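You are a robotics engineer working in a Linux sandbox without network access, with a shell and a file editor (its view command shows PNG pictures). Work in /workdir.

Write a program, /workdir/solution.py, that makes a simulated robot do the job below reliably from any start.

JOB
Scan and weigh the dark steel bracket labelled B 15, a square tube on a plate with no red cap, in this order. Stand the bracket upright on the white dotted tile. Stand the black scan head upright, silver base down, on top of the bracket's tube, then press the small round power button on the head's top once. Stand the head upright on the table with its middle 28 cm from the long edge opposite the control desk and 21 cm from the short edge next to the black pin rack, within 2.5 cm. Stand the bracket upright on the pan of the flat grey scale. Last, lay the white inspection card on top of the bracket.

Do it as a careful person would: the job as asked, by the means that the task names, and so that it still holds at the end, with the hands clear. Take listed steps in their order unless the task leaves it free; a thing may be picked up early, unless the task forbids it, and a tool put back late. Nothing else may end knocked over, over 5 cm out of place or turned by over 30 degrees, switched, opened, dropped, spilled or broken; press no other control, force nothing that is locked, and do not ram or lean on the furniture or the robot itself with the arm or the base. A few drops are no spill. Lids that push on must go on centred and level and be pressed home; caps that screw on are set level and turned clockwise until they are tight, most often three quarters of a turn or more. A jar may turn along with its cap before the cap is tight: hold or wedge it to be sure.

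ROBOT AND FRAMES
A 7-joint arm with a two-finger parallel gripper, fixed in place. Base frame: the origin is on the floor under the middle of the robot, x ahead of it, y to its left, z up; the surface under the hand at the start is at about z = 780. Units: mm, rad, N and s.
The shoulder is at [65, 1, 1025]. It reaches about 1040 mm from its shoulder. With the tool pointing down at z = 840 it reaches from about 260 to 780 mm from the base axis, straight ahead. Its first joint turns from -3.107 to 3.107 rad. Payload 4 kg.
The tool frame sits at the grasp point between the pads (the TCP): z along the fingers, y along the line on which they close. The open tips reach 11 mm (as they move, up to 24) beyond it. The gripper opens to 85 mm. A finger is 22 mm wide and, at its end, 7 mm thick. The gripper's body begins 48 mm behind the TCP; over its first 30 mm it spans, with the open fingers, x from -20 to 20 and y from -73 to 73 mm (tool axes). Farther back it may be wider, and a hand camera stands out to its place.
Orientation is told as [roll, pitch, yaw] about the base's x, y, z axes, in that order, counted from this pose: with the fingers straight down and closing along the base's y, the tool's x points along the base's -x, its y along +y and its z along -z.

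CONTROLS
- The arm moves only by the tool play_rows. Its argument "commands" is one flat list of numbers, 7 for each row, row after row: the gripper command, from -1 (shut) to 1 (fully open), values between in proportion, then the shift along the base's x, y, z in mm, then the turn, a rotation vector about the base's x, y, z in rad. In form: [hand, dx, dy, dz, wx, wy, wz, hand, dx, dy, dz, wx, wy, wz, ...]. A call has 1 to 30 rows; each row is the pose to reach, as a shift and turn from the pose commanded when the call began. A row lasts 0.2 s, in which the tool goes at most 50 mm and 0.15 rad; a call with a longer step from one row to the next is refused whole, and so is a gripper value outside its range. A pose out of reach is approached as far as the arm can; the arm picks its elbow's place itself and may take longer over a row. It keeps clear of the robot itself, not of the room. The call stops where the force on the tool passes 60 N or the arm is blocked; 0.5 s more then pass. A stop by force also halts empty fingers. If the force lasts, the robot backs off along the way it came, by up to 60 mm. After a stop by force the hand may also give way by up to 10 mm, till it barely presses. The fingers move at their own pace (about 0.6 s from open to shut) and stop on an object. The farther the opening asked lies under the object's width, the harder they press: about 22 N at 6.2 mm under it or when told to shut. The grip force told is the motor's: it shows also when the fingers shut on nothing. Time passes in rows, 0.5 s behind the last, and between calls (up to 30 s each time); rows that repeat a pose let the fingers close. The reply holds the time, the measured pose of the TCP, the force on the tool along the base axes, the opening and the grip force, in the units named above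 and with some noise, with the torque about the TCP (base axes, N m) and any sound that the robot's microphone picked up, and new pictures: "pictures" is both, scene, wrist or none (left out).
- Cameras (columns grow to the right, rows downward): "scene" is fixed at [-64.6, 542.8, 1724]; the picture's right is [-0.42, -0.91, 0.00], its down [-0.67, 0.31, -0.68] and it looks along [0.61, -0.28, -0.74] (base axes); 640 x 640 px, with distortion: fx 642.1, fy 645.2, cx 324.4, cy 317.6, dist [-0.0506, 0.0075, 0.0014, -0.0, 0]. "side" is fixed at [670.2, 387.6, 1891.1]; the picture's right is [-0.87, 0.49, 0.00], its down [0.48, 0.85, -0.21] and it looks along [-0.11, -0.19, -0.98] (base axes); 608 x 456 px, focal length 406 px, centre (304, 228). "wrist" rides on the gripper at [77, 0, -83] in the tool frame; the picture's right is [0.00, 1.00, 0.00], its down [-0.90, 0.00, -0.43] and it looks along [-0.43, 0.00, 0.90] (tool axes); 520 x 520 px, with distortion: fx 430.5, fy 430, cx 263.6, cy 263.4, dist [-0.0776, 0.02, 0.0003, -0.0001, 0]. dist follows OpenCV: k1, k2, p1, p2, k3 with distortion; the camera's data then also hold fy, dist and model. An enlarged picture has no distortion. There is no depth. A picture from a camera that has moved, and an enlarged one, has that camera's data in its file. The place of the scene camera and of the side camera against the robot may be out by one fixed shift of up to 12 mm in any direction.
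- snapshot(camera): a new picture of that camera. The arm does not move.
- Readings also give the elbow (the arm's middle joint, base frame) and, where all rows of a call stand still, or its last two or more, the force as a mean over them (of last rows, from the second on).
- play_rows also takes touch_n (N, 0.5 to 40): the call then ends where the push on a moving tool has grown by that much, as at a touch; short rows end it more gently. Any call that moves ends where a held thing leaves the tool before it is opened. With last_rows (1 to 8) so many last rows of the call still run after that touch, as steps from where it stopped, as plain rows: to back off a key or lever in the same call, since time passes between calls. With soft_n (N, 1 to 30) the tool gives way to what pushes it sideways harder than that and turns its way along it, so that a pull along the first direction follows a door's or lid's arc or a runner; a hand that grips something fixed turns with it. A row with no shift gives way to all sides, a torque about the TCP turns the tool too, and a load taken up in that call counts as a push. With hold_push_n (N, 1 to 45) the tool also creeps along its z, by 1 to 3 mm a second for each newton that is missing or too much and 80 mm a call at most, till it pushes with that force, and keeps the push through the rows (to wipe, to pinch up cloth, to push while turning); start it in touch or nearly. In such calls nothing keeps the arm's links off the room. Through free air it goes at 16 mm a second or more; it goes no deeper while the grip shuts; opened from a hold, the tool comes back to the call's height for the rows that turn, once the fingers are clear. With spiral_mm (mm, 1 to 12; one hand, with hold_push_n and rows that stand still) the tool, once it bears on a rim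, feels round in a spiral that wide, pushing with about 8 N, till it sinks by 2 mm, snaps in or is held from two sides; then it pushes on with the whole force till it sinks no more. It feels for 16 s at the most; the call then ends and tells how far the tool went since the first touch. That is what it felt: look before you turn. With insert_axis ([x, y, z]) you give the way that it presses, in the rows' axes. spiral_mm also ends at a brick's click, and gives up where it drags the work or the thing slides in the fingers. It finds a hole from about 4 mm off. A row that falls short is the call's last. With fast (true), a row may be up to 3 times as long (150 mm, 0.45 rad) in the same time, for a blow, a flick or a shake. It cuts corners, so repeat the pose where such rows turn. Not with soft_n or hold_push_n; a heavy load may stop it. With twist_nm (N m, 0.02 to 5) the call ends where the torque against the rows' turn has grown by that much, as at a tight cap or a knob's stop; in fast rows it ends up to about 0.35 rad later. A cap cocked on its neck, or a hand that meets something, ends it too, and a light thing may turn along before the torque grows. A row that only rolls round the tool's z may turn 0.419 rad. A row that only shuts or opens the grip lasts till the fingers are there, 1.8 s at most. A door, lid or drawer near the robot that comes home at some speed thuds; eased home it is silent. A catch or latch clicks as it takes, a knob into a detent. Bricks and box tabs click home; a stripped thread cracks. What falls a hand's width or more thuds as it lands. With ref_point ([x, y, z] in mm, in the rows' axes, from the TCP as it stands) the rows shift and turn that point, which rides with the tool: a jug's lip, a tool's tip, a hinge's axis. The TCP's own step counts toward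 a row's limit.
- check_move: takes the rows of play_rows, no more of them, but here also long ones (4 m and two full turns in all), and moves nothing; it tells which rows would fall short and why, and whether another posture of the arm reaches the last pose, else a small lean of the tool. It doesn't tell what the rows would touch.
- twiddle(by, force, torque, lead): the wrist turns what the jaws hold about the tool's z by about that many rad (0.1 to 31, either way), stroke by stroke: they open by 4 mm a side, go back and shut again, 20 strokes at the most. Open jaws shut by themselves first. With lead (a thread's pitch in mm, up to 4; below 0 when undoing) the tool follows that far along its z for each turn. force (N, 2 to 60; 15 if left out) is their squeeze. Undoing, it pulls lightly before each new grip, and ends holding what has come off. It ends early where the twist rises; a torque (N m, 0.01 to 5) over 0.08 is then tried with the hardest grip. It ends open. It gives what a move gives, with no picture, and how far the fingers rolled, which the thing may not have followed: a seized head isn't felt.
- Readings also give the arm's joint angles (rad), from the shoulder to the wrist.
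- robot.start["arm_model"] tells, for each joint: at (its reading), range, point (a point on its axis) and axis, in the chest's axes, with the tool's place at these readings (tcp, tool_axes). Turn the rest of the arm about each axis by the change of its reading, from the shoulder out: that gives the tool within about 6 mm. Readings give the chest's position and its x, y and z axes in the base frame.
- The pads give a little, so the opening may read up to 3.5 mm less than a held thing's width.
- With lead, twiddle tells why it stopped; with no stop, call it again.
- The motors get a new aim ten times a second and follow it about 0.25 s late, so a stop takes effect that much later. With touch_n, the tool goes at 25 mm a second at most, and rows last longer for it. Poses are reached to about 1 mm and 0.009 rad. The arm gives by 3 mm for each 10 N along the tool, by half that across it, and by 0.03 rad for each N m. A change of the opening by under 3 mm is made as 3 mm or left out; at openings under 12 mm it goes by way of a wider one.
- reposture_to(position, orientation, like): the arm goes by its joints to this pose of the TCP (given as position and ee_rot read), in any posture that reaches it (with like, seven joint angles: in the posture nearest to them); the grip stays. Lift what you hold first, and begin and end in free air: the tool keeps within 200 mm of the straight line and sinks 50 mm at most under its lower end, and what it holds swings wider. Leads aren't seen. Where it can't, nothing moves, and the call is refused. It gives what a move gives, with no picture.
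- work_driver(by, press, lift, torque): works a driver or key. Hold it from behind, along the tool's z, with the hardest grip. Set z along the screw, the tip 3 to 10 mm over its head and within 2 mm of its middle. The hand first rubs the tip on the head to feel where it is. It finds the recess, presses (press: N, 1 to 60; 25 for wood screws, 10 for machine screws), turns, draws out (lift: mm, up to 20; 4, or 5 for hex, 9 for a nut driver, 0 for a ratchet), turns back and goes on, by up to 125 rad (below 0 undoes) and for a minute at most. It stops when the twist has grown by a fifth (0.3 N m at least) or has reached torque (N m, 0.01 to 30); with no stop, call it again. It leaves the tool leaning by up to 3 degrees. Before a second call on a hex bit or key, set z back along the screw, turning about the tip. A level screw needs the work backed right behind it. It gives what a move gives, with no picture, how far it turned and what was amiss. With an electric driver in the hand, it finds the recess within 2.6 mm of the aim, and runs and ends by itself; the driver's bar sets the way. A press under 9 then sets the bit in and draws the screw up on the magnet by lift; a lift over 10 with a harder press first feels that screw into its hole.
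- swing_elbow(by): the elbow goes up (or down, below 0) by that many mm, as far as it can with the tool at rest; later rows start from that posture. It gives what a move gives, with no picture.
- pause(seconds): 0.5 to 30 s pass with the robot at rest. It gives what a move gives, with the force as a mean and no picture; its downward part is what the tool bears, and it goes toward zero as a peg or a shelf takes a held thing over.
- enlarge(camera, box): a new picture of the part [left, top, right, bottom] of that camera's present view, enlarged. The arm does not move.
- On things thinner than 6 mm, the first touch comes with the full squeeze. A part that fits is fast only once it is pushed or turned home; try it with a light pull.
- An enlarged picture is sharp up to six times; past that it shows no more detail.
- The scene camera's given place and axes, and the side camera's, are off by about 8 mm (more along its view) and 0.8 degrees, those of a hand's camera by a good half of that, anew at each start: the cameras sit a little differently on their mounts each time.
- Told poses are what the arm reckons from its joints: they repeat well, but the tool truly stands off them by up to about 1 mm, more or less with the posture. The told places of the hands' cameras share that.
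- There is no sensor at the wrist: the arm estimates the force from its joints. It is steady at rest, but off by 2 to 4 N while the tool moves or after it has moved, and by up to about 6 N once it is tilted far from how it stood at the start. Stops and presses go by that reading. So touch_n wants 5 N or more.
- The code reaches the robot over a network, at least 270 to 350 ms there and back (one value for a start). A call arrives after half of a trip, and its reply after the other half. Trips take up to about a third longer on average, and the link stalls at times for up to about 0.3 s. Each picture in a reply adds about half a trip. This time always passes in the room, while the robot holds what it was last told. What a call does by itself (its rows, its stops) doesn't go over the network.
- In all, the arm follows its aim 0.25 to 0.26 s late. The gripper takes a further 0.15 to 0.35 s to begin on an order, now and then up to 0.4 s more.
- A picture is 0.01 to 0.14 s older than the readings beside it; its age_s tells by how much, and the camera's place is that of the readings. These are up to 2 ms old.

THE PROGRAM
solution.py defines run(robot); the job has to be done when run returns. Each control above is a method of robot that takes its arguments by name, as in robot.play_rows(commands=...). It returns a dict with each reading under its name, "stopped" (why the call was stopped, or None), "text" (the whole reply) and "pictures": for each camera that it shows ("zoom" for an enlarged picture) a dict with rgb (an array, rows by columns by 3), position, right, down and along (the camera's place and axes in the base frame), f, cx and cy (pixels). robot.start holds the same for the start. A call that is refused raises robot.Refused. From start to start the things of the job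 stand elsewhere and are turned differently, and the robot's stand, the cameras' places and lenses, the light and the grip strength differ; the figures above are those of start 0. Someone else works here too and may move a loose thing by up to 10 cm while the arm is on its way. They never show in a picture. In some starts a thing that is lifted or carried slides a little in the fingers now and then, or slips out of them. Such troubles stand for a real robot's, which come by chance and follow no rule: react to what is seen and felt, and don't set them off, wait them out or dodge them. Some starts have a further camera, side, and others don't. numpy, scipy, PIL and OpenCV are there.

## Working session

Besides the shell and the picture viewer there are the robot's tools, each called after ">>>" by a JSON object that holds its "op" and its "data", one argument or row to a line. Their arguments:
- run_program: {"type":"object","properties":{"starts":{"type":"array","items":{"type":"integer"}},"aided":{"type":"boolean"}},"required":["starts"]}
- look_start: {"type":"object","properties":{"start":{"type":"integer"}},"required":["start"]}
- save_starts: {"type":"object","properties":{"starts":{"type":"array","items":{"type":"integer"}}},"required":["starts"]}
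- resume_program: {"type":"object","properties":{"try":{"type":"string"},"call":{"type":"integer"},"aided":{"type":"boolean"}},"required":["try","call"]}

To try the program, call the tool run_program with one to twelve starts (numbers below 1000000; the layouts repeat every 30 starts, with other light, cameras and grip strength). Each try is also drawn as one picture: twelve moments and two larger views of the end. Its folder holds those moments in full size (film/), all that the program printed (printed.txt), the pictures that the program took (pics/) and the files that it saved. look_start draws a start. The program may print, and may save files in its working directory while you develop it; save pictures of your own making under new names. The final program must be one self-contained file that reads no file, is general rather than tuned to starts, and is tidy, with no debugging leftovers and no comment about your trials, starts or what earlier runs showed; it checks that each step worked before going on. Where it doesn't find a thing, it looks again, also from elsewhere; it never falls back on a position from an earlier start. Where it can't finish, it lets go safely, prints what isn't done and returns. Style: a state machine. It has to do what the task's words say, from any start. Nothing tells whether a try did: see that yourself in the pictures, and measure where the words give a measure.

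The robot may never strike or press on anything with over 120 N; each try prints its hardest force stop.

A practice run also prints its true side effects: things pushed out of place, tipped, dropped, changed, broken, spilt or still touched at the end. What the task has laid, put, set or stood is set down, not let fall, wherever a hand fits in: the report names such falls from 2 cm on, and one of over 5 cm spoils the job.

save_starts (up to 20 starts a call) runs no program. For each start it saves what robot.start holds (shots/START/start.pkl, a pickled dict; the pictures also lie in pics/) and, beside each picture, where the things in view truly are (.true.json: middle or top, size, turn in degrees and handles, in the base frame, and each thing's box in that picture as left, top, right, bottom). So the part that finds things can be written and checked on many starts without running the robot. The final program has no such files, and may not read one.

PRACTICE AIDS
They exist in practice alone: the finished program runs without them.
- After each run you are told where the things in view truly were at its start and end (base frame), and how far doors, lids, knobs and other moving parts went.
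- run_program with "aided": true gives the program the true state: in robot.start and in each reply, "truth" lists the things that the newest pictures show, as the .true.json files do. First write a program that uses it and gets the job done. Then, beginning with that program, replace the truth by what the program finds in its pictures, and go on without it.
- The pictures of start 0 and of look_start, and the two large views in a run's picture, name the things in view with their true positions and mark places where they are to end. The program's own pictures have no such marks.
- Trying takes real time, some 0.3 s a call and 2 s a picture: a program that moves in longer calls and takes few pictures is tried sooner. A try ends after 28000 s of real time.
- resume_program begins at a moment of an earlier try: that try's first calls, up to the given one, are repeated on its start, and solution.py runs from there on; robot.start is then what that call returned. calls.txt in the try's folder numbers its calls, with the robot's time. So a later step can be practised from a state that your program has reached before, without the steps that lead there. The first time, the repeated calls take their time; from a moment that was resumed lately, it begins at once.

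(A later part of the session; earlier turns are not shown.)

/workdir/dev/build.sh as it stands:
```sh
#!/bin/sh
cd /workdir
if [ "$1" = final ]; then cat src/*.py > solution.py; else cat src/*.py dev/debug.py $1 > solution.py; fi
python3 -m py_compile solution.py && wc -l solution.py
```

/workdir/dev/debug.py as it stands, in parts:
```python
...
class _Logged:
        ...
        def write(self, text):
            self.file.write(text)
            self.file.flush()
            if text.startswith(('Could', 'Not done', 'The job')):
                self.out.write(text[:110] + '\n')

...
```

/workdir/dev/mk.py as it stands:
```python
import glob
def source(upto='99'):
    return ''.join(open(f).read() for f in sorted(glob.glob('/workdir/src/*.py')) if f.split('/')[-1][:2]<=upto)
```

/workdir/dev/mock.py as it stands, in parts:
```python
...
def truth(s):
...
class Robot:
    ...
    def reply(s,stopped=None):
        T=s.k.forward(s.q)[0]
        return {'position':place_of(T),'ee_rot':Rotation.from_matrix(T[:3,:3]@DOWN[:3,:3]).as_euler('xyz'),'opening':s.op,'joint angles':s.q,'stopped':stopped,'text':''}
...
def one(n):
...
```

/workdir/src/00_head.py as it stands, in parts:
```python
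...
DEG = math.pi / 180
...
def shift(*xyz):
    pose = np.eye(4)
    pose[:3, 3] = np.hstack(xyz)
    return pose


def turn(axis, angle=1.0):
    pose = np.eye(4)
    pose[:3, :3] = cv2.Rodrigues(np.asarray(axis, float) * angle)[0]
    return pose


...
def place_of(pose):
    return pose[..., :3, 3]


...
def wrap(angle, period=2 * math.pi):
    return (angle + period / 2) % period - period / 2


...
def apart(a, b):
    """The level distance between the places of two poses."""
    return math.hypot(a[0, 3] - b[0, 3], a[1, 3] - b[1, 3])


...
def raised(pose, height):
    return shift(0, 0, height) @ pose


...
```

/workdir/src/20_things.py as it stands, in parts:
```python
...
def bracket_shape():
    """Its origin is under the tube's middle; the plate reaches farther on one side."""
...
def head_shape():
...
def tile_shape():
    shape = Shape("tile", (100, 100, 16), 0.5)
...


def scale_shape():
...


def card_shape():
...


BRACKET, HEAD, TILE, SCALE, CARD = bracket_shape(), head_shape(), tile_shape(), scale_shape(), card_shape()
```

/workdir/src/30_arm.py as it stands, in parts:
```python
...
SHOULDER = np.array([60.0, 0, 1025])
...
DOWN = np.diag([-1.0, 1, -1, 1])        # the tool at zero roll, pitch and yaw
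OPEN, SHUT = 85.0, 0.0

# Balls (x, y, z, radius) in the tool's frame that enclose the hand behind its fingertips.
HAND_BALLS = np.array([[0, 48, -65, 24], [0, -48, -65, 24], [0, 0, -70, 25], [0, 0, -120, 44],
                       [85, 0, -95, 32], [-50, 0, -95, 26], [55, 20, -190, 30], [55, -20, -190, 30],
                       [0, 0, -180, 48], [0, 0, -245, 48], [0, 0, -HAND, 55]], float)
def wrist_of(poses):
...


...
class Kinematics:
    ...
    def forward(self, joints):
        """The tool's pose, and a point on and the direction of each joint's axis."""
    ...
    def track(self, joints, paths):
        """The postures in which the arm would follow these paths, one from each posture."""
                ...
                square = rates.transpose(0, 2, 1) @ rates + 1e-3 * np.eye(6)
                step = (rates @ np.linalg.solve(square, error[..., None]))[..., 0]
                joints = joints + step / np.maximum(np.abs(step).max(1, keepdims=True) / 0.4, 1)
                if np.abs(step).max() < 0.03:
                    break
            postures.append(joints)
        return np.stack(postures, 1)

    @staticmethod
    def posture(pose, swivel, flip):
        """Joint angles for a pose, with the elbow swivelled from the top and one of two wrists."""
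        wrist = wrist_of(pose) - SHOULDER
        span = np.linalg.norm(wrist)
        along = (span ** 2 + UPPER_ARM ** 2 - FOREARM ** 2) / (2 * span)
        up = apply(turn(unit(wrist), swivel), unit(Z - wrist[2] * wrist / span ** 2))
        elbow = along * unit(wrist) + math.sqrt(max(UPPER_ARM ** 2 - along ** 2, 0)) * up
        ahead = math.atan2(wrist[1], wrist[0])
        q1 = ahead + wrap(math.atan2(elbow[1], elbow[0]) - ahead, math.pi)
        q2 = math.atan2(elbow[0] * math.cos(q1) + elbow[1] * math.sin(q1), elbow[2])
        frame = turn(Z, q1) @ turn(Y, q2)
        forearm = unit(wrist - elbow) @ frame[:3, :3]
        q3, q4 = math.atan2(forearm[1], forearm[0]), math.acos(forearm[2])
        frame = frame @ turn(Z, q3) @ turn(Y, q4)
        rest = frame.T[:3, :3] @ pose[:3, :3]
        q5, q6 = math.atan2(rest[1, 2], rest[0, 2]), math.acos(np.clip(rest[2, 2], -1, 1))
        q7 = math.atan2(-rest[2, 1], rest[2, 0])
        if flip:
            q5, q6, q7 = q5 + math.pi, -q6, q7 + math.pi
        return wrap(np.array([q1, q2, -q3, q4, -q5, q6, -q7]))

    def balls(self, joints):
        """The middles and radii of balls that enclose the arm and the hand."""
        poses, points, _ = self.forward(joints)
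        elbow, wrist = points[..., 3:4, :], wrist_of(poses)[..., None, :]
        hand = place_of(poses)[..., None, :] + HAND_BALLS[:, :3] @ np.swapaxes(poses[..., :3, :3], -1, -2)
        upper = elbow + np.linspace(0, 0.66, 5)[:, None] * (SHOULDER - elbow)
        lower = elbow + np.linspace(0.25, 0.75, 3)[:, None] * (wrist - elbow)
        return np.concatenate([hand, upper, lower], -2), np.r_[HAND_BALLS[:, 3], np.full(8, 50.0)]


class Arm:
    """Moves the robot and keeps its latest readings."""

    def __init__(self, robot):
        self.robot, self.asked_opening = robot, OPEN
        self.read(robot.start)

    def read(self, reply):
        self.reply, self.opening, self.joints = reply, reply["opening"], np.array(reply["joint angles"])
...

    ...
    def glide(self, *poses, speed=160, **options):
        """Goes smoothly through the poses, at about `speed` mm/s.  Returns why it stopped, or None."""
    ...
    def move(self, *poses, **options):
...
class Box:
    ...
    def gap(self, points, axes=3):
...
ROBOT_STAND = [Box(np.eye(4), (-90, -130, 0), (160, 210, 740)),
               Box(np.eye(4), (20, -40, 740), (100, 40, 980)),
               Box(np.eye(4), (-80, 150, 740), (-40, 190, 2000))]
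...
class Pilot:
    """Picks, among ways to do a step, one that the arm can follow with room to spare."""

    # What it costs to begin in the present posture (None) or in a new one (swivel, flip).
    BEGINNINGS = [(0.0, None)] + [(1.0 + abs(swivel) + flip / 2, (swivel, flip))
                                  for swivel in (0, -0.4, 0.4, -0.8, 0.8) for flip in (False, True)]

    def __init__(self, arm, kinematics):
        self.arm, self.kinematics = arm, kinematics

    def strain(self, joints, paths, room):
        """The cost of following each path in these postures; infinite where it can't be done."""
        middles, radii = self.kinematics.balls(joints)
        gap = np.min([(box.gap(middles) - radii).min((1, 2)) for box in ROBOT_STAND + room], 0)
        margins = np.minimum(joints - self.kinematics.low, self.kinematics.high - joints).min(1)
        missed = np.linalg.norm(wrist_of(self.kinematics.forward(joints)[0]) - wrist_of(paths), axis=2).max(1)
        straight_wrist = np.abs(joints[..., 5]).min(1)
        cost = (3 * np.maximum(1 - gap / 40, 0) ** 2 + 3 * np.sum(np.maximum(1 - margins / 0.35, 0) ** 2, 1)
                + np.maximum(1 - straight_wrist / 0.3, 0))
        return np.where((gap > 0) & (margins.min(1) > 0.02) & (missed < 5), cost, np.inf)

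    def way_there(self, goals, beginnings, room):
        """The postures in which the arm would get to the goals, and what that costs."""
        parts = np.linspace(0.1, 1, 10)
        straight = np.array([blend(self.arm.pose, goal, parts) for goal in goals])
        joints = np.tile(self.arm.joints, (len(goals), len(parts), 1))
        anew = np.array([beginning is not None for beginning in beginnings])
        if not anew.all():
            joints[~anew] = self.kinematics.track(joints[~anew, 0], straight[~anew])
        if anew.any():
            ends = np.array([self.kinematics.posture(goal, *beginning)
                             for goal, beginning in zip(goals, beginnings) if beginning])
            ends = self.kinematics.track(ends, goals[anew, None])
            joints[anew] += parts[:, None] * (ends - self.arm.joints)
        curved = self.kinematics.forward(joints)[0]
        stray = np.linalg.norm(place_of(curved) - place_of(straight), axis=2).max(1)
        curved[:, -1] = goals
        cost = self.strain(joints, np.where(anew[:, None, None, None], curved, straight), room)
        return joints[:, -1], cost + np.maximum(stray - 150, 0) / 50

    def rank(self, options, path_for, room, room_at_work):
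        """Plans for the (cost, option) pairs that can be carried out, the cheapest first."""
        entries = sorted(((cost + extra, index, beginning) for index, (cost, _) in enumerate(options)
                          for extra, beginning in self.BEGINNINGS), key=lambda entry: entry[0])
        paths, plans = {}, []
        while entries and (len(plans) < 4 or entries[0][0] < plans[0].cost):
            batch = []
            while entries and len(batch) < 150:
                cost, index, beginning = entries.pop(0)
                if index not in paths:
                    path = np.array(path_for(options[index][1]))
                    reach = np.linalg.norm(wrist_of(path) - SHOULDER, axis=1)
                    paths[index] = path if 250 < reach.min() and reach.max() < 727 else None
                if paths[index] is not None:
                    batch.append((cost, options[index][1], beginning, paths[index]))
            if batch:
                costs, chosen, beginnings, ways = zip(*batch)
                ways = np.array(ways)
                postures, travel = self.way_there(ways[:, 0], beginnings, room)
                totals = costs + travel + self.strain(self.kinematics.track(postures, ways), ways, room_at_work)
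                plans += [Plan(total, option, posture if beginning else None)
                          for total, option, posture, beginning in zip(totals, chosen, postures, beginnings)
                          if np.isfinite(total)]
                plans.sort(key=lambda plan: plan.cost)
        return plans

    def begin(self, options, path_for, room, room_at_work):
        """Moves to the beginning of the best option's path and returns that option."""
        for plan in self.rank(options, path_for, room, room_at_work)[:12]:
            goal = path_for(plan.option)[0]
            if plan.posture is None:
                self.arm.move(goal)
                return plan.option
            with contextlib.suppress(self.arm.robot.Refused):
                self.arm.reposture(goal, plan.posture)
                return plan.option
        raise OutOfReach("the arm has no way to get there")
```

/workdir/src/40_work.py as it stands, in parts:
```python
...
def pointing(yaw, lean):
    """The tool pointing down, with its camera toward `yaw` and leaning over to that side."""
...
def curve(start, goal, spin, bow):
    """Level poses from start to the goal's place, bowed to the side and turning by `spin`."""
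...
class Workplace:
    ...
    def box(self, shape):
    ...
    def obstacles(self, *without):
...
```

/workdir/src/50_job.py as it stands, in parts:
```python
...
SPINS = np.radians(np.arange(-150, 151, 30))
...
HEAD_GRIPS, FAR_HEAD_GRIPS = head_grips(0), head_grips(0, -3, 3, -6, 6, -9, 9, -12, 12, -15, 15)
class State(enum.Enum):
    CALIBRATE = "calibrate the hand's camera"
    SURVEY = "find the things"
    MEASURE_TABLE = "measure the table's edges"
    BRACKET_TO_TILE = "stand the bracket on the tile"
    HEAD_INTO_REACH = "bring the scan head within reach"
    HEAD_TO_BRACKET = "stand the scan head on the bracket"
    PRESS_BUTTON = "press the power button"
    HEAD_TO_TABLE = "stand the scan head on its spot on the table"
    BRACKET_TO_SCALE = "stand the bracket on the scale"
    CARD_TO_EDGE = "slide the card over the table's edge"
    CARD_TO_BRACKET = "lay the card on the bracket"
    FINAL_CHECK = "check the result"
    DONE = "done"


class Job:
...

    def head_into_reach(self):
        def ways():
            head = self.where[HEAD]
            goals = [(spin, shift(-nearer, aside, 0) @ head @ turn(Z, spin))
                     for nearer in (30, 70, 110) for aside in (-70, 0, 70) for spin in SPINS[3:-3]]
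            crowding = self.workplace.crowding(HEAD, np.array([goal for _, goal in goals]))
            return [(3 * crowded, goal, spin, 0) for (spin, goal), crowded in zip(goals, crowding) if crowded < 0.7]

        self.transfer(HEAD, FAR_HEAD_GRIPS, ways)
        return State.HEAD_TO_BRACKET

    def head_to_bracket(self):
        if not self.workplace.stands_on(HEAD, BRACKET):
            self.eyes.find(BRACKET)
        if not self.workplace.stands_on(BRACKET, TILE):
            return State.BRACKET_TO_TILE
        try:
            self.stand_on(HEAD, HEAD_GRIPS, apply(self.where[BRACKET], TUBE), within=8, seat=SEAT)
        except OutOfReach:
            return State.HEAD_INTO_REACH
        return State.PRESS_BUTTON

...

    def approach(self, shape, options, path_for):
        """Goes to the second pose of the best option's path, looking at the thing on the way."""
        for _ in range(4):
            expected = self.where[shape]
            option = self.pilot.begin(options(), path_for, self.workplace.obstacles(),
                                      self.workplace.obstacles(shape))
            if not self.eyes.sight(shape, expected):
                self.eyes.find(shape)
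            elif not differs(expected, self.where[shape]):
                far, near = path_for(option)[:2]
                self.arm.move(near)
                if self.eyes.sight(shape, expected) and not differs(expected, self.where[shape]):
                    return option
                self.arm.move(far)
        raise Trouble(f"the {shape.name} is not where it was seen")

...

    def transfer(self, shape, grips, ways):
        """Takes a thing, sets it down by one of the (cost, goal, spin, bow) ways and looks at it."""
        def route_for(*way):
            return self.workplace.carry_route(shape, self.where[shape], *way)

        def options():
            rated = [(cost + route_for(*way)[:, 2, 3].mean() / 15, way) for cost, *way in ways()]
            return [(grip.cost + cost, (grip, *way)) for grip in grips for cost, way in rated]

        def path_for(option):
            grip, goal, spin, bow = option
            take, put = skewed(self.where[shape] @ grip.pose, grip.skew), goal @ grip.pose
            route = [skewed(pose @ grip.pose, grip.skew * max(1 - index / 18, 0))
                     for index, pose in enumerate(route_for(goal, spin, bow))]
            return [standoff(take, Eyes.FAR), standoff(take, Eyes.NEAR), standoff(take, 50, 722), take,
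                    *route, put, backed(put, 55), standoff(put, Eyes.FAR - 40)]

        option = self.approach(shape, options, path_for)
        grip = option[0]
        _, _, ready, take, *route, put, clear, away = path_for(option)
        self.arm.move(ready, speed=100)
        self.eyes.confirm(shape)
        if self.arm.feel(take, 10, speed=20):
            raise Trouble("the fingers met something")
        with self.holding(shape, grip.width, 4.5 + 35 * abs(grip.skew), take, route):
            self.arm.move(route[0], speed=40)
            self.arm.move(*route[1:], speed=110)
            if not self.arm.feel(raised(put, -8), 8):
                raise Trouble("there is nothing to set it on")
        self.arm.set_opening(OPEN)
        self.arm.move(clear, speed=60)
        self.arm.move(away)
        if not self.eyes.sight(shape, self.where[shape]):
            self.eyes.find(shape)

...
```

```bash
cd /workdir; cat > dev/x1.py <<'E'

def run(robot):
    np.set_printoptions(precision=3, suppress=True, linewidth=200)
    arm = Arm(robot); arm.asked_opening = SHUT
    P = arm.pose.copy()
    def show(tag, goal):
        print(tag, np.round(place_of(arm.pose) - place_of(goal), 1), arm.reply['position'], arm.reply['wrist_force'], arm.joints, arm.reply['stopped'])
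    for x in (670, 685, 700, 715, 730, 745):
        a = P.copy(); a[:3, 3] = (x, 120, 915)
        arm.glide(a, speed=40); show('low ', a)
        arm.glide(raised(a, 40), speed=40); show('high', raised(a, 40))
E
cat src/00_head.py src/30_arm.py dev/x1.py > solution.py; python3 -m py_compile solution.py
```

```text
(no output)
```

>>> {"op": "resume_program", "data": {
  "try": "014_start0",
  "call": 64,
  "aided": true
}}

```text
start 0: the program ran to its end; ended at 207 s after 12 calls; force stops 0; side effects: scan head is still touched; picture: runs/015_start0/film.png
truly, at the start (base frame, mm): welded bracket middle [359.0, 51.0, 815.0], turned -12.0 degrees; calibration tile middle [392.0, 429.0, 788.0], turned -178.0 degrees; black scan head middle [656.0, 34.0, 868.0], turned -90.0 degrees; scan head power button middle [675.0, -14.0, 923.0], slid to -0.0 (shut 0.0, open 2.0); welding table top top [665.0, 390.0, 780.0], turned 180.0 degrees; parts scale pan top [700.0, 356.0, 798.0], turned 180.0 degrees; index card middle [591.0, 601.0, 781.0], turned 147.0 degrees; pack catch lever middle [656.0, 45.0, 964.0], turned to 0.0 degrees (shut 0.0, open 90.0); battery pack middle [656.0, 72.0, 939.0], turned -90.0 degrees
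truly, at the end (base frame, mm): welded bracket middle [399.0, 427.0, 831.0], turned -13.0 degrees; calibration tile middle [392.0, 429.0, 788.0], turned -178.0 degrees; black scan head middle [739.0, 122.0, 872.0], turned -90.0 degrees; scan head power button middle [761.0, 73.0, 924.0], slid to -0.0 (shut 0.0, open 2.0); welding table top top [665.0, 390.0, 780.0], turned 180.0 degrees; parts scale pan top [700.0, 356.0, 798.0], turned 180.0 degrees; index card middle [591.0, 601.0, 781.0], turned 147.0 degrees; battery pack middle [743.0, 160.0, 943.0], turned -90.0 degrees; pack catch lever middle [745.0, 132.0, 967.0], turned to -0.0 degrees (shut 0.0, open 90.0); large go gauge pin middle [805.0, -30.0, 817.0], turned 180.0 degrees; large no-go gauge pin middle [805.0, -84.0, 817.0], turned -160.0 degrees; medium go gauge pin middle [805.0, -137.0, 817.0], turned -140.0 degrees; parts scale middle [700.0, 374.0, 789.0], turned 180.0 degrees; emergency stop button middle [920.0, 335.0, 870.0], slid to 0.0 (shut 0.0, open 8.0); far clamp lever middle [1010.0, 283.0, 858.0], turned to 0.0 degrees (shut 0.0, open 90.0); small go gauge pin middle [805.0, -190.0, 817.0], turned -120.0 degrees
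truly, parts that move: scan head power button slides from 0 (shut) to 2 (open) mm: -0 at the start, -0 to -0 on the way, -0 at the end; pack catch lever turns from 0 (shut) to 90 (open) degrees: 0 at the start, 0 to 0 on the way, -0 at the end; parts scale tare button slides from 0 (shut) to 2 (open) mm: -0 at the start, -0 to -0 on the way, -0 at the end; emergency stop button slides from 0 (shut) to 8 (open) mm: 0 at the start, 0 to 0 on the way, 0 at the end; near clamp arm turns from 0 (shut) to 55 (open) degrees: -0.3 at the start, -0.3 to -0.3 on the way, -0.3 at the end; far clamp arm turns from 0 (shut) to 95 (open) degrees: -0.4 at the start, -0.4 to -0.4 on the way, -0.4 at the end; reset button slides from 0 (shut) to 4 (open) mm: -0 at the start, -0 to -0 on the way, -0 at the end; hatch down button slides from 0 (shut) to 4 (open) mm: -0 at the start, -0 to -0 on the way, -0 at the end
low  [ 0.8 -0.2  2.5] [670.8, 119.8, 917.5] [-0.7, -0.9, -18.1] [-0.29   0.927 -0.443  1.079 -0.284  1.208 -1.457] None
high [-0.5  0.7 -0.3] [669.5, 120.7, 954.7] [-0.2, 0.3, -19.6] [-0.279  0.888 -0.436  1.026 -0.29   1.29  -1.497] None
low  [-0.4 -0.5  0. ] [684.6, 119.5, 915.0] [-1.8, 1.5, -16.3] [-0.274  0.962 -0.443  1.005 -0.262  1.241 -1.478] None
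high [ 0.7  0.3 -0.2] [685.7, 120.3, 954.8] [1.1, 1.2, -20.4] [-0.265  0.923 -0.44   0.949 -0.271  1.318 -1.513] None
low  [-0.4 -0.4  0.4] [699.6, 119.6, 915.4] [-2.2, 1.2, -19.8] [-0.253  0.997 -0.426  0.925 -0.269  1.281 -1.482] None
high [ 0.   0.1 -0.7] [700.0, 120.1, 954.3] [0.2, 0.6, -19.1] [-0.237  0.969 -0.419  0.845 -0.271  1.381 -1.524] None
low  [ -1.8   0.8 -10.3] [713.2, 120.8, 904.7] [0.1, 0.5, -17.5] [-0.227  1.059 -0.408  0.819 -0.272  1.34  -1.497] None
high [ -6.1   0.9 -47.9] [708.9, 120.9, 907.1] [-1.2, 0.5, -14.6] [-0.213  1.082 -0.387  0.756 -0.29   1.419 -1.529] stopped in row 11: the arm was blocked; the commanded pose is now the measured one
low  [ -1.7  -0.1 -10.4] [728.3, 119.9, 904.6] [-0.9, 0.6, -15.4] [-0.201  1.1   -0.382  0.716 -0.281  1.395 -1.51 ] None
high [ -6.2   1.8 -48.1] [723.8, 121.8, 906.9] [-1.3, 1.6, -15.0] [-0.187  1.131 -0.368  0.639 -0.297  1.482 -1.536] stopped in row 11: the arm was blocked; the commanded pose is now the measured one
low  [ -2.3  -0.6 -10. ] [742.7, 119.4, 905.0] [-3.2, 0.2, -13.4] [-0.173  1.157 -0.36   0.576 -0.29   1.475 -1.527] None
high [ -4.3   1.  -48.2] [740.7, 121.0, 906.8] [-0.5, -1.1, -14.5] [-0.157  1.189 -0.346  0.497 -0.302  1.55  -1.564] stopped in row 11: the arm was blocked; the commanded pose is now the measured one
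```

```bash
cd /workdir; export OMP_NUM_THREADS=1 OPENBLAS_NUM_THREADS=1
cat > dev/t10.py <<'E'
exec(open('/workdir/dev/mock.py').read().split("if __name__")[0])
r=Robot(0); k=r.k
def tau(q,load):
    T,P,A=k.forward(q); e=P[3]; w=wrist_of(T); t=place_of(T)
    pts=[SHOULDER+0.24*(e-SHOULDER),SHOULDER+0.78*(e-SHOULDER),e+0.24*(w-e),e+0.87*(w-e),w+0.21*(t-w),w+0.45*(t-w),w+0.7*(t-w)]
    m=[1.16,1.16,0.93,0.68,0.68,0.5,1.0]
    lever=lambda p: abs(np.cross(p-SHOULDER,Z)@A[1])/1000
    return sum(9.81*mi*lever(p) for mi,p in zip(m,pts)), lever(t), lever(e), lever(w)
for tag,q,F in [('ok',[-0.253,0.997,-0.426,0.925,-0.269,1.281,-1.482],18.5),('ok',[-0.237,0.969,-0.419,0.845,-0.271,1.381,-1.524],18.5),
  ('sag',[-0.227,1.059,-0.408,0.819,-0.272,1.34,-1.497],17.5),('st',[-0.213,1.082,-0.387,0.756,-0.29,1.419,-1.529],14.6),('st',[-0.187,1.131,-0.368,0.639,-0.297,1.482,-1.536],15),('st',[-0.157,1.189,-0.346,0.497,-0.302,1.55,-1.564],14.5),
  ('st1',[-0.4,1.2,0.0,0.5,-0.7,1.5,-1.2],9.5),('st27',[-0.2,1.2,0.0,0.4,-0.7,1.5,-1.4],7.5)]:
    o,l,le,lw=tau(np.array(q),F); print(tag,'own %.1f lever %.3f total %.1f | elbow %.3f wrist %.3f'%(o,l,o+l*F,le,lw), place_of(k.forward(np.array(q))[0]))
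print()
for n in range(30):
    t,tab=truth(n); row=f'{n} {t[HEAD][0,3]:.0f},{t[HEAD][1,3]:.0f}: '
    for lean in (35,45,55):
        pose=t[HEAD]@shift(0,0,122+28)@pointing(0,lean*DEG)
        d=np.linalg.norm(wrist_of(pose)-SHOULDER); row+=f' | {lean} d{d:.0f}'
        if d>730: continue
        for sw in (-1.2,-0.8,-0.4,0,0.4,0.8,1.2):
            q=k.posture(pose,sw,False); o,l,_,_=tau(q,0); row+=f' {o+18.5*l:.0f}'
    if t[HEAD][0,3]>660: print(row)
E
python3 dev/t10.py
```

```text
ok own 25.0 lever 0.589 total 35.9 | elbow 0.352 wrist 0.634 [699.1 119.6 915.2]
ok own 25.0 lever 0.593 total 35.9 | elbow 0.345 wrist 0.638 [699.4 120.1 954.5]
sag own 25.9 lever 0.609 total 36.5 | elbow 0.366 wrist 0.655 [712.8 120.8 904.7]
st own 26.1 lever 0.609 total 35.0 | elbow 0.370 wrist 0.665 [709.  120.7 907.9]
st own 26.8 lever 0.629 total 36.3 | elbow 0.380 wrist 0.682 [723.4 121.7 907.7]
st own 27.6 lever 0.653 total 37.1 | elbow 0.390 wrist 0.698 [740.4 122.  907. ]
st1 own 28.2 lever 0.695 total 34.8 | elbow 0.392 wrist 0.704 [778.4 -86.6 900. ]
st27 own 28.5 lever 0.721 total 33.9 | elbow 0.392 wrist 0.706 [806.9  52.6 931.6]

1 788,-83:  | 35 d789 | 45 d798 | 55 d806
2 716,-22:  | 35 d704 40 39 39 39 38 37 37 | 45 d710 40 40 39 39 38 37 37 | 55 d716 40 40 40 39 38 38 37
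3 783,103:  | 35 d744 | 45 d743 | 55 d743
4 725,114:  | 35 d687 40 39 39 38 37 36 36 | 45 d685 40 40 39 38 37 36 35 | 55 d684 40 40 39 38 37 36 35
7 666,82:  | 35 d634 36 36 36 35 33 31 31 | 45 d633 36 36 36 35 33 31 30 | 55 d635 37 37 36 35 33 31 30
8 747,-5:  | 35 d728 41 41 41 40 40 40 40 | 45 d733 | 55 d739
9 662,10:  | 35 d645 36 36 36 35 33 32 31 | 45 d649 36 36 36 35 34 32 31 | 55 d655 37 37 36 35 34 32 31
12 718,88:  | 35 d683 39 39 39 38 37 36 35 | 45 d682 39 39 39 38 37 36 35 | 55 d684 40 39 39 38 37 36 35
13 734,-8:  | 35 d717 41 40 40 40 39 39 38 | 45 d722 41 41 40 40 39 39 38 | 55 d728 41 41 40 40 39 39 39
14 685,-7:  | 35 d671 38 37 37 36 35 34 34 | 45 d676 38 38 38 37 35 34 34 | 55 d682 38 38 38 37 36 35 34
15 754,163:  | 35 d712 41 41 41 41 40 39 39 | 45 d707 41 41 41 40 39 39 38 | 55 d705 42 41 41 40 39 38 38
16 683,108:  | 35 d647 37 37 37 36 34 33 32 | 45 d645 37 37 37 36 34 32 32 | 55 d645 37 37 37 36 34 32 31
17 679,5:  | 35 d662 37 37 37 36 35 33 33 | 45 d667 38 37 37 36 35 33 33 | 55 d672 38 38 37 36 35 34 33
18 758,155:  | 35 d716 42 42 41 41 40 40 39 | 45 d712 42 41 41 41 40 39 39 | 55 d710 42 42 41 40 40 39 38
20 773,-10:  | 35 d754 | 45 d759 | 55 d765
23 753,98:  | 35 d715 41 41 41 40 40 39 39 | 45 d714 41 41 41 40 39 39 38 | 55 d715 41 41 41 40 39 39 38
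26 762,145:  | 35 d720 42 42 41 41 40 40 40 | 45 d717 42 42 41 41 40 39 39 | 55 d715 42 42 41 41 40 39 39
27 818,42:  | 35 d786 | 45 d788 | 55 d791
28 753,15:  | 35 d729 41 41 41 41 40 40 40 | 45 d733 | 55 d738
```

```bash
cd /workdir; export OMP_NUM_THREADS=1 OPENBLAS_NUM_THREADS=1
cat > dev/t11.py <<'E'
exec(open('/workdir/dev/mock.py').read().split("if __name__")[0])
import builtins
strain=Pilot.strain
def logged(self,joints,paths,room,*a):
    r=strain(self,joints,paths,room,*a)
    middles, radii = self.kinematics.balls(joints)
    gaps = np.array([(box.gap(middles) - radii).min((1, 2)) for box in ROBOT_STAND + room])
    margins = np.minimum(joints - self.kinematics.low, self.kinematics.high - joints).min(1)
    missed = np.linalg.norm(wrist_of(self.kinematics.forward(joints)[0]) - wrist_of(paths), axis=2).max(1)
    L.append((len(r),joints.shape[1],int(np.isfinite(r).sum()),(gaps<=0).sum(1),(margins<0.02).sum(0),(missed>5).sum(),self.arm.joints))
    return r
L=[]; Pilot.strain=logged
s=one(11); builtins.print(s)
for l in L[-14:]: builtins.print(*l)
E
python3 dev/t11.py
```

```text
11  12s 59 |BT 0.0 0.4 |HB 0.0 2.3 J |PB 0.6 |HT 0.6 |BS 0.0 0.6 |CE 0.0 NONE FAIL the arm can't take the card anywhere along the edge
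150 10 128 [0 0 0 0 0 0 0 0 0 0 0 0 0 0] [ 0  0  0  0  0 22  0] 0 [ 0.4  0.9 -0.9  0.7  0.8  1.4 -0.3]
150 29 104 [0 0 0 0 8 0 0 0 0 0 0 0 0] [ 0  0  0  0  0 22 21] 0 [ 0.4  0.9 -0.9  0.7  0.8  1.4 -0.3]
150 10 80 [ 0  0 65  0  0  0  0  0  0  0  0  0  0  0] [0 0 0 0 5 0 6] 0 [-2.3 -0.9 -2.3  0.7 -0.7  1.4  0.3]
150 1 140 [0 0 0 0 0 0 0 0 0 0 0 0 0 0] [0 0 0 0 5 0 6] 0 [-2.3 -0.9 -2.3  0.7 -0.7  1.4  0.3]
150 10 0 [  0   0 150   0   0   0   0   0   0   0   0   0   0] [ 0  0  0  0  0  0 15] 0 [-1.9 -0.9 -2.3  0.7 -0.7  1.5  0.3]
150 29 2 [  2   2 146   0   5  40   0   6   0   0   0   0   0] [ 0 30  0  0 30 34 47] 0 [-1.9 -0.9 -2.3  0.7 -0.7  1.5  0.3]
150 10 0 [  0   0 150   0   0   0   0   0   0   0   0   0   0] [ 0  0  0  0  0  0 19] 0 [-1.9 -0.9 -2.3  0.7 -0.7  1.5  0.3]
150 29 11 [  8   2 124   0  12  40   0  12   0   0   0   0   0] [ 4 16  0  0 36 24 45] 0 [-1.9 -0.9 -2.3  0.7 -0.7  1.5  0.3]
150 10 0 [  0   0 150   0   0   0   0   0   0   0   0   0   0] [ 0  0  0  0  0  0 10] 0 [-1.9 -0.9 -2.3  0.7 -0.7  1.5  0.3]
150 29 16 [ 10   8 120   0  18  36   0  18   0   0   0   0   0] [ 8 20  0  0 46 28 42] 0 [-1.9 -0.9 -2.3  0.7 -0.7  1.5  0.3]
150 10 0 [  0   0 150   0   0   0   0   0   0   0   0   0   0] [ 0  0  0  0  2  0 10] 0 [-1.9 -0.9 -2.3  0.7 -0.7  1.5  0.3]
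150 29 16 [  7   6 111   0  11  34   0  11   0   0   0   0   0] [ 7 21  0  0 41 29 43] 0 [-1.9 -0.9 -2.3  0.7 -0.7  1.5  0.3]
148 10 0 [  0   0 148   0   0   0   0   0   0   0   0   0   0] [ 0  0  0  0 10  0  8] 0 [-1.9 -0.9 -2.3  0.7 -0.7  1.5  0.3]
148 29 14 [ 4  4 95  0 14 48  0 14  0  0  0  0  0] [13 29  0  0 52 43 47] 0 [-1.9 -0.9 -2.3  0.7 -0.7  1.5  0.3]
```

```bash
cd /workdir; export OMP_NUM_THREADS=1 OPENBLAS_NUM_THREADS=1
cat >> dev/t11.py <<'E'
k=Robot(11).k; q=L[-1][-1]; T,P,A=k.forward(q); builtins.print(place_of(T),P[3],wrist_of(T)); m,r=k.balls(q); builtins.print(ROBOT_STAND[2].gap(m)-r)
builtins.print([ (l[0],l[1],l[2]) for l in L[-24:]])
E
python3 dev/t11.py | tail -3; sed -n '/def card_goal/,/return plans/p' src/50_job.py >/dev/null
```

```text
[ 441.5  588.2 1031.4] [ 164.9  311.3 1288.2] [ 396.8  519.3 1329.9]
[600.8 571.4 582.1 550.5 647.2 529.2 603.6 591.7 531.4 515.2 492.1 188.1 150.2 121.3 103.   92.7 264.9 342.1 419.5]
[(150, 10, 126), (150, 29, 63), (150, 10, 120), (150, 29, 56), (44, 10, 24), (44, 4, 21), (150, 10, 150), (150, 29, 81), (150, 10, 136), (150, 1, 136), (150, 10, 128), (150, 29, 104), (150, 10, 80), (150, 1, 140), (150, 10, 0), (150, 29, 2), (150, 10, 0), (150, 29, 11), (150, 10, 0), (150, 29, 16), (150, 10, 0), (150, 29, 16), (148, 10, 0), (148, 29, 14)]
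```

```bash
cd /workdir; export OMP_NUM_THREADS=1 OPENBLAS_NUM_THREADS=1
python3 - <<'E'
def sub(f,a,b,n=1):
    s=open(f).read(); assert s.count(a)==n,(f,a,s.count(a)); open(f,'w').write(s.replace(a,b))
f='src/30_arm.py'
sub(f,'''OPEN, SHUT = 85.0, 0.0
''','''OPEN, SHUT = 85.0, 0.0
ARM_WEIGHTS = np.array([19.4, 18.9, 10.5])      # the arm's own, as if at the elbow, wrist and TCP
SHOULDER_STRENGTH = 35.0                        # N m; under more than this the arm sags
''')
sub(f,'''    def posture(pose, swivel, flip):
        """Joint angles for a pose, with the elbow swivelled from the top and one of two wrists."""''',
'''    def posture(pose, swivel, flip, mirror):
        """Joint angles for a pose: the elbow swivelled from the top, one of two wrists and shoulders."""''')
sub(f,"q1 = ahead + wrap(math.atan2(elbow[1], elbow[0]) - ahead, math.pi)","q1 = ahead + wrap(math.atan2(elbow[1], elbow[0]) - ahead, math.pi) + mirror * math.pi")
sub(f,'''        return np.concatenate([hand, upper, lower], -2), np.r_[HAND_BALLS[:, 3], np.full(8, 50.0)]
''','''        return np.concatenate([hand, upper, lower], -2), np.r_[HAND_BALLS[:, 3], np.full(8, 50.0)]

    def shoulder_torque(self, joints, load):
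        """What the second joint bears, in N m, with that weight in the hand."""
        poses, points, axes = self.forward(joints)
        levers = np.stack([points[..., 3, :], wrist_of(poses), place_of(poses)], -2) - SHOULDER
        return np.abs(np.sum(np.cross((ARM_WEIGHTS + load * Z) @ levers, Z) * axes[..., 1, :], -1)) / 1000
''')
sub(f,'''    # What it costs to begin in the present posture (None) or in a new one (swivel, flip).
    BEGINNINGS = [(0.0, None)] + [(1.0 + abs(swivel) + flip / 2, (swivel, flip))
                                  for swivel in (0, -0.4, 0.4, -0.8, 0.8) for flip in (False, True)]
''','''    # What it costs to begin in the present posture (None) or in a new one (swivel, flip, mirror).
    BEGINNINGS = [(0.0, None)] + [(1.0 + abs(swivel) + flip / 2 + mirror, (swivel, flip, mirror))
                                  for swivel in (0, -0.4, 0.4, -0.8, 0.8) for flip in (0, 1) for mirror in (0, 1)]
''')
sub(f,"def strain(self, joints, paths, room):","def strain(self, joints, paths, room, load=0.0):")
sub(f,'''        cost = (3 * np.maximum(1 - gap / 40, 0) ** 2 + 3 * np.sum(np.maximum(1 - margins / 0.35, 0) ** 2, 1)
                + np.maximum(1 - straight_wrist / 0.3, 0))
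        return np.where((gap > 0) & (margins.min(1) > 0.02) & (missed < 5), cost, np.inf)
''','''        spare = SHOULDER_STRENGTH - self.kinematics.shoulder_torque(joints, load).max(1)
        cost = (3 * np.maximum(1 - gap / 40, 0) ** 2 + 3 * np.sum(np.maximum(1 - margins / 0.35, 0) ** 2, 1)
                + np.maximum(1 - straight_wrist / 0.3, 0) + np.maximum(2 - spare, 0))
        return np.where((gap > 0) & (margins.min(1) > 0.02) & (missed < 5) & (spare > 0), cost, np.inf)
''')
sub(f,"def rank(self, options, path_for, room, room_at_work):","def rank(self, options, path_for, room, room_at_work, load=0.0):")
sub(f,"                totals = costs + travel + self.strain(self.kinematics.track(postures, ways), ways, room_at_work)",
      "                work = self.strain(self.kinematics.track(postures, ways), ways, room_at_work, load)\n                totals = costs + travel + work")
sub(f,"def begin(self, options, path_for, room, room_at_work):","def begin(self, options, path_for, room, room_at_work, load=0.0):")
sub(f,"self.rank(options, path_for, room, room_at_work)[:12]","self.rank(options, path_for, room, room_at_work, load)[:12]")

f='src/20_things.py'
sub(f,'''BRACKET, HEAD, TILE, SCALE, CARD = bracket_shape(), head_shape(), tile_shape(), scale_shape(), card_shape()
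''','''BRACKET, HEAD, TILE, SCALE, CARD = bracket_shape(), head_shape(), tile_shape(), scale_shape(), card_shape()
WEIGHTS = {BRACKET: 5.0, HEAD: 18.5}
''')

f='src/50_job.py'
s=open(f).read()
a=s.index("    def head_into_reach(self):"); b=s.index("    def head_to_bracket(self):")
s=s[:a]+'''    def head_into_reach(self):
        def ways():
            head = self.where[HEAD]
            for nearer, aside, spin in itertools.product(range(50, 211, 40), range(-80, 81, 40), SPINS[4:-4]):
                goal = shift(-nearer, aside, 0) @ head @ turn(Z, spin)
                crowding = self.workplace.crowding(HEAD, curve(head, goal, spin, 0))
                if crowding.max() < max(crowding[0] + 0.05, 0.7):
                    too_far = max(apart(goal, shift(SHOULDER)) - 570, 0)
                    yield too_far / 15 + apart(goal, head) / 100 + abs(spin) + 3 * crowding[-1], goal, spin, 0

        self.transfer(HEAD, FAR_HEAD_GRIPS, ways, slide=True)
        return State.HEAD_TO_BRACKET

'''+s[b:]
open(f,'w').write(s)
sub(f,'HEAD_INTO_REACH = "bring the scan head within reach"','HEAD_INTO_REACH = "slide the scan head to where the arm can lift it"')
sub(f,"    def approach(self, shape, options, path_for):","    def approach(self, shape, options, path_for, load=0.0):")
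sub(f,"                                      self.workplace.obstacles(shape))","                                      self.workplace.obstacles(shape), load)")
sub(f,'''    def transfer(self, shape, grips, ways):
        """Takes a thing, sets it down by one of the (cost, goal, spin, bow) ways and looks at it."""
        def route_for(*way):
''','''    def transfer(self, shape, grips, ways, slide=False):
        """Carries or slides a thing by one of the (cost, goal, spin, bow) ways, and looks at it."""
        def route_for(*way):
            if slide:
                return raised(curve(self.where[shape], *way), 5)
''')
sub(f,'''        option = self.approach(shape, options, path_for)
        grip = option[0]''','''        option = self.approach(shape, options, path_for, 0.0 if slide else WEIGHTS[shape])
        grip = option[0]''')
sub(f,'''            self.arm.move(route[0], speed=40)
            self.arm.move(*route[1:], speed=110)''','''            self.arm.move(route[0], speed=40)
            self.arm.move(*route[1:], speed=40 if slide else 110)''')
E
time python3 dev/mock.py 0 30 2>&1 | cut -c1-330
```

```text
 0  14s 105 |BT 1.4 J 0.4 |HB 0.5 1.9 J |PB 0.8 |HT 0.3 |BS 0.0 0.4 |CE 0.0 1.6 1.3 1.3 1.3 |CB 0.0 0.7 |FC 0.0 0.5
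 1  16s 128 |BT 0.2 0.3 |HB 0.4 NONE |HR 10.1(skew 12) J |HB 0.4 0.7 |PB 1.2 |HT 1.3 |BS 0.0 0.0 |CE 0.0 4.7 1.3 0.0 0.0 0.8 |CB 0.0 2.8 J |FC 0.0 0.6
 2  19s 118 |BT 0.3 0.9 |HB 0.5 NONE |HR 5.2 J |HB 0.4 0.8 |PB 1.3 |HT 1.2 |BS 0.0 0.0 |CE 0.0 2.8 0.0 0.0 0.0 |CB 0.0 2.1 |FC 0.0 0.5
 3  13s 118 |BT 1.0 0.9 |HB 0.8 NONE |HR 2.8(skew 3) J |HB 0.2 2.1 |PB 0.5 |HT 0.7 |BS 0.0 0.4 |CE 0.0 2.1 0.0 0.0 0.0 |CB 0.0 0.9 |FC 0.0 0.5
 4  20s 105 |BT 0.5 0.7 |HB 0.6 NONE |HR 5.3 J |HB 0.5 1.5 |PB 0.9 |HT 0.5 |BS 0.0 0.4 |CE 0.0 4.0 1.3 1.3 |CB 0.0 3.4 J |FC 0.0 0.4
 5  14s 116 |BT 0.1 1.6 |HB 0.0 1.9 J |PB 1.7 |HT 2.2 |BS 0.1 0.4 |CE 0.5 3.2 0.0 0.0 0.0 0.7 |CB 0.0 1.5 |FC 0.0 0.5
 6  11s 105 |BT 0.0 0.0 |HB 0.0 2.0 J |PB 0.9 |HT 1.2 |BS 0.0 0.0 |CE 0.0 1.5 1.3 0.7 0.8 |CB 0.0 0.7 |FC 0.0 0.5
 7  12s 104 |BT 0.3 0.0 |HB 0.5 1.8 J |PB 0.9 |HT 0.6 |BS 0.0 0.4 |CE 0.0 2.4 0.7 0.0 0.0 |CB 0.0 1.6 |FC 0.0 0.5
 8  17s 111 |BT 0.0 0.0 |HB 0.0 NONE |HR 1.5 J |HB 0.1 2.3 |PB 0.2 |HT 0.1 |BS 0.0 0.7 |CE 0.0 3.4 0.0 0.0 |CB 0.0 2.0 |FC 0.0 0.5
 9  13s 106 |BT 0.2 0.0 |HB 0.5 3.2 J |PB 0.6 |HT 0.9 |BS 0.2 0.4 |CE 0.0 1.6 1.3 1.3 1.3 |CB 0.0 0.7 |FC 0.0 0.5
10  11s 107 |BT 0.0 0.5 |HB 0.0 2.1 J |PB 2.4 |HT 3.0 |BS 0.2 0.4 |CE 0.1 2.1 0.0 0.2 0.7 |CB 0.2 1.1 |FC 0.1 0.5
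11  18s 105 |BT 0.0 0.4 |HB 0.0 2.3 J |PB 0.6 |HT 0.6 |BS 0.0 0.6 |CE 0.0 22.0 2.0 2.8 2.7 |CB 0.0 11.7 J |FC 0.0 0.5
12  22s 108 |BT 0.2 0.0 |HB 0.4 NONE |HR 1.4 J |HB 0.4 1.8 |PB 2.1 |HT 4.8 |BS 0.0 0.8 |CE 0.0 2.6 2.0 1.3 |CB 0.0 2.3 J |FC 0.0 0.5
13  15s 119 |BT 0.0 0.0 |HB 0.2 NONE |HR 1.4 J |HB 0.2 0.2 |PB 0.4 |HT 1.0 |BS 0.0 0.4 |CE 0.3 2.3 0.0 0.0 0.0 |CB 0.0 0.9 |FC 0.0 0.5
14  13s 96 |BT 0.0 0.4 |HB 0.0 7.4 J |PB 0.4 |HT 0.4 |BS 0.0 0.0 |CE 0.0 3.1 0.0 0.7 |CB 0.0 2.4 J |FC 0.0 0.6
15  14s 109 |BT 0.0 0.0 |HB 0.4 NONE |HR 0.9 |HB 0.7 1.4 J |PB 1.6 |HT 2.0 |BS 0.3 0.0 |CE 0.0 1.8 2.0 0.7 |CB 0.0 2.0 |FC 0.0 0.5
16  12s 108 |BT 0.5 0.2 |HB 0.5 2.8 J |PB 1.7 |HT 1.1 |BS 0.0 0.4 |CE 0.0 2.0 0.7 0.7 1.3 |CB 0.0 0.9 |FC 0.0 0.4
17  14s 106 |BT 0.0 0.2 |HB 0.0 3.4 J |PB 0.5 |HT 0.9 |BS 0.5 0.0 |CE 0.2 3.2 0.0 0.7 0.8 |CB 0.5 3.9 J |FC 0.7 0.4
18  22s 120 |BT 1.4 0.1 |HB 0.5 NONE |HR 1.1 J |HB 0.0 0.8 |PB 1.1 |HT 2.0 |BS 0.0 0.4 |CE 0.0 3.3 2.0 1.3 1.3 |CB 0.0 2.4 J |FC 0.0 0.5
19  13s 110 |BT 0.4 0.4 |HB 0.0 1.3 |PB 1.0 |HT 2.2 J |BS 0.0 0.4 |CE 0.0 1.7 1.3 1.3 1.3 |CB 0.0 0.6 |FC 0.0 0.5
20  14s 112 |BT 0.0 0.0 |HB 0.0 NONE |HR 3.5(skew 6) |HB 0.0 0.3 |PB 0.4 |HT 0.2 |BS 0.0 0.0 |CE 0.0 2.5 1.3 1.3 |CB 0.0 2.1 J |FC 0.0 0.6
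21  13s 103 |BT 0.7 1.1 |HB 0.7 3.5 J |PB 0.6 |HT 1.1 |BS 0.1 0.0 |CE 0.0 4.3 0.0 0.0 0.7 |CB 0.0 2.7 |FC 0.0 0.4
22  12s 96 |BT 0.2 0.0 |HB 0.4 1.7 J |PB 0.5 |HT 0.3 |BS 0.0 0.4 |CE 0.0 1.6 0.7 0.7 |CB 0.0 0.9 |FC 0.0 0.5
23  18s 120 |BT 0.0 0.2 |HB 0.1 NONE |HR 1.2 J |HB 0.2 1.8 |PB 0.2 |HT 0.5 |BS 0.0 0.4 |CE 0.0 2.4 2.0 1.3 0.0 |CB 0.0 2.1 |FC 0.0 0.5
24  16s 117 |BT 0.0 0.0 |HB 0.0 1.7 J |PB 0.7 |HT 0.9 |BS 0.0 0.4 |CE 0.4 3.7 1.3 0.0 0.0 0.0 |CB 0.0 2.8 |FC 0.0 0.4
25  13s 109 |BT 0.2 0.2 |HB 0.4 1.8 J |PB 0.1 |HT 0.2 |BS 0.0 0.4 |CE 0.0 1.4 2.0 0.8 0.1 |CB 0.0 0.8 |FC 0.0 0.5
26  20s 110 |BT 0.0 0.0 |HB 0.0 NONE |HR 0.5 |HB 0.1 2.9 J |PB 0.0 |HT 0.7 |BS 0.0 0.8 |CE 0.4 2.3 0.0 0.0 |CB 0.0 1.9 |FC 0.0 0.5
27  15s 110 |BT 0.2 0.0 |HB 0.4 NONE |HR 6.5(skew 12) |HB 0.4 0.8 |PB 2.0 |HT 3.5 |BS 0.7 0.0 |CE 0.0 2.5 1.3 0.7 |CB 0.0 1.1 |FC 0.0 0.6
28  17s 120 |BT 0.0 0.0 |HB 0.4 NONE |HR 1.5 J |HB 0.4 1.8 |PB 0.4 |HT 0.3 |BS 0.0 0.8 |CE 0.1 0.9 2.0 1.3 0.7 |CB 0.0 0.6 |FC 0.0 0.5
29  13s 94 |BT 0.4 0.9 |HB 0.0 2.5 J |PB 0.2 |HT 0.3 |BS 0.4 0.0 |CE 0.0 3.4 0.0 0.7 |CB 0.5 3.3 J |FC 0.9 0.5
real	3m50.289s
user	7m28.910s
sys	0m2.243s
```

```bash
cd /workdir; export OMP_NUM_THREADS=1 OPENBLAS_NUM_THREADS=1
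cat > dev/sub.py <<'E'
def sub(f,a,b,n=1):
    f='/workdir/src/'+f; s=open(f).read(); assert s.count(a)==n,(f,a,s.count(a)); open(f,'w').write(s.replace(a,b))
def between(f,a,b,new):
    f='/workdir/src/'+f; s=open(f).read(); i=s.index(a); j=s.index(b,i); open(f,'w').write(s[:i]+new+s[j:])
E
python3 - <<'E'
exec(open('/workdir/dev/sub.py').read())
f='30_arm.py'
between(f,"    def balls(self, joints):","class Arm:",'''    @staticmethod
    def balls(poses, elbows):
        """The middles and radii of balls that enclose the arm and the hand."""
        elbows, wrists = elbows[..., None, :], wrist_of(poses)[..., None, :]
        hand = place_of(poses)[..., None, :] + HAND_BALLS[:, :3] @ np.swapaxes(poses[..., :3, :3], -1, -2)
        upper = elbows + np.linspace(0, 0.66, 5)[:, None] * (SHOULDER - elbows)
        lower = elbows + np.linspace(0.25, 0.75, 3)[:, None] * (wrists - elbows)
        return np.concatenate([hand, upper, lower], -2), np.r_[HAND_BALLS[:, 3], np.full(8, 50.0)]


''')
between(f,"    def strain(self","    def way_there",'''    def strain(self, joints, paths, room, load=0.0):
        """The cost of following each path in these postures; infinite where it can't be done."""
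        poses, points, axes = self.kinematics.forward(joints)
        middles, radii = self.kinematics.balls(poses, points[:, :, 3])
        gap = np.min([(box.gap(middles) - radii).min((1, 2)) for box in ROBOT_STAND + room], 0)
        margins = np.minimum(joints - self.kinematics.low, self.kinematics.high - joints).min(1)
        missed = np.linalg.norm(wrist_of(poses) - wrist_of(paths), axis=2).max(1)
        levers = np.stack([points[:, :, 3], wrist_of(poses), place_of(poses)], 2) - SHOULDER
        torque = np.sum(np.cross((ARM_WEIGHTS + [0, 0, load]) @ levers, Z) * axes[:, :, 1], 2) / 1000
        spare = SHOULDER_STRENGTH - np.abs(torque).max(1)
        straight_wrist = np.abs(joints[..., 5]).min(1)
        mirrored = np.cos(joints[:, -1, 0] - np.arctan2(levers[:, -1, 1, 1], levers[:, -1, 1, 0])) < -0.3
        cost = (3 * np.maximum(1 - gap / 40, 0) ** 2 + 3 * np.sum(np.maximum(1 - margins / 0.35, 0) ** 2, 1)
                + np.maximum(2 - spare, 0) + np.maximum(1 - straight_wrist / 0.3, 0) + mirrored)
        return np.where((gap > 0) & (margins.min(1) > 0.02) & (missed < 5) & (spare > 0), cost, np.inf)

''')
E
python3 dev/mock.py 10 14 2>&1 | cut -c1-330; dev/build.sh
```

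```text
10  14s 104 |BT 0.0 0.5 |HB 0.0 2.1 J |PB 3.2 J |HT 4.0 |BS 0.8 0.5 |CE 0.0 4.0 0.0 0.7 2.0 |CB 0.0 2.5 J |FC 0.1 0.5
11  13s 96 |BT 0.0 0.4 |HB 0.0 2.3 J |PB 0.6 |HT 0.6 |BS 0.0 0.9 |CE 0.0 1.0 1.3 0.9 |CB 0.0 0.7 |FC 0.0 0.4
12  21s 108 |BT 0.2 0.0 |HB 0.4 NONE |HR 1.4 J |HB 0.4 1.8 |PB 2.1 |HT 4.8 |BS 0.0 0.8 |CE 0.0 2.6 2.0 1.3 |CB 0.0 2.3 J |FC 0.0 0.5
13  15s 119 |BT 0.0 0.0 |HB 0.2 NONE |HR 1.4 J |HB 0.2 0.2 |PB 0.4 |HT 1.0 |BS 0.0 0.4 |CE 0.3 2.3 0.0 0.0 0.0 |CB 0.0 0.9 |FC 0.0 0.5
1410 solution.py
```

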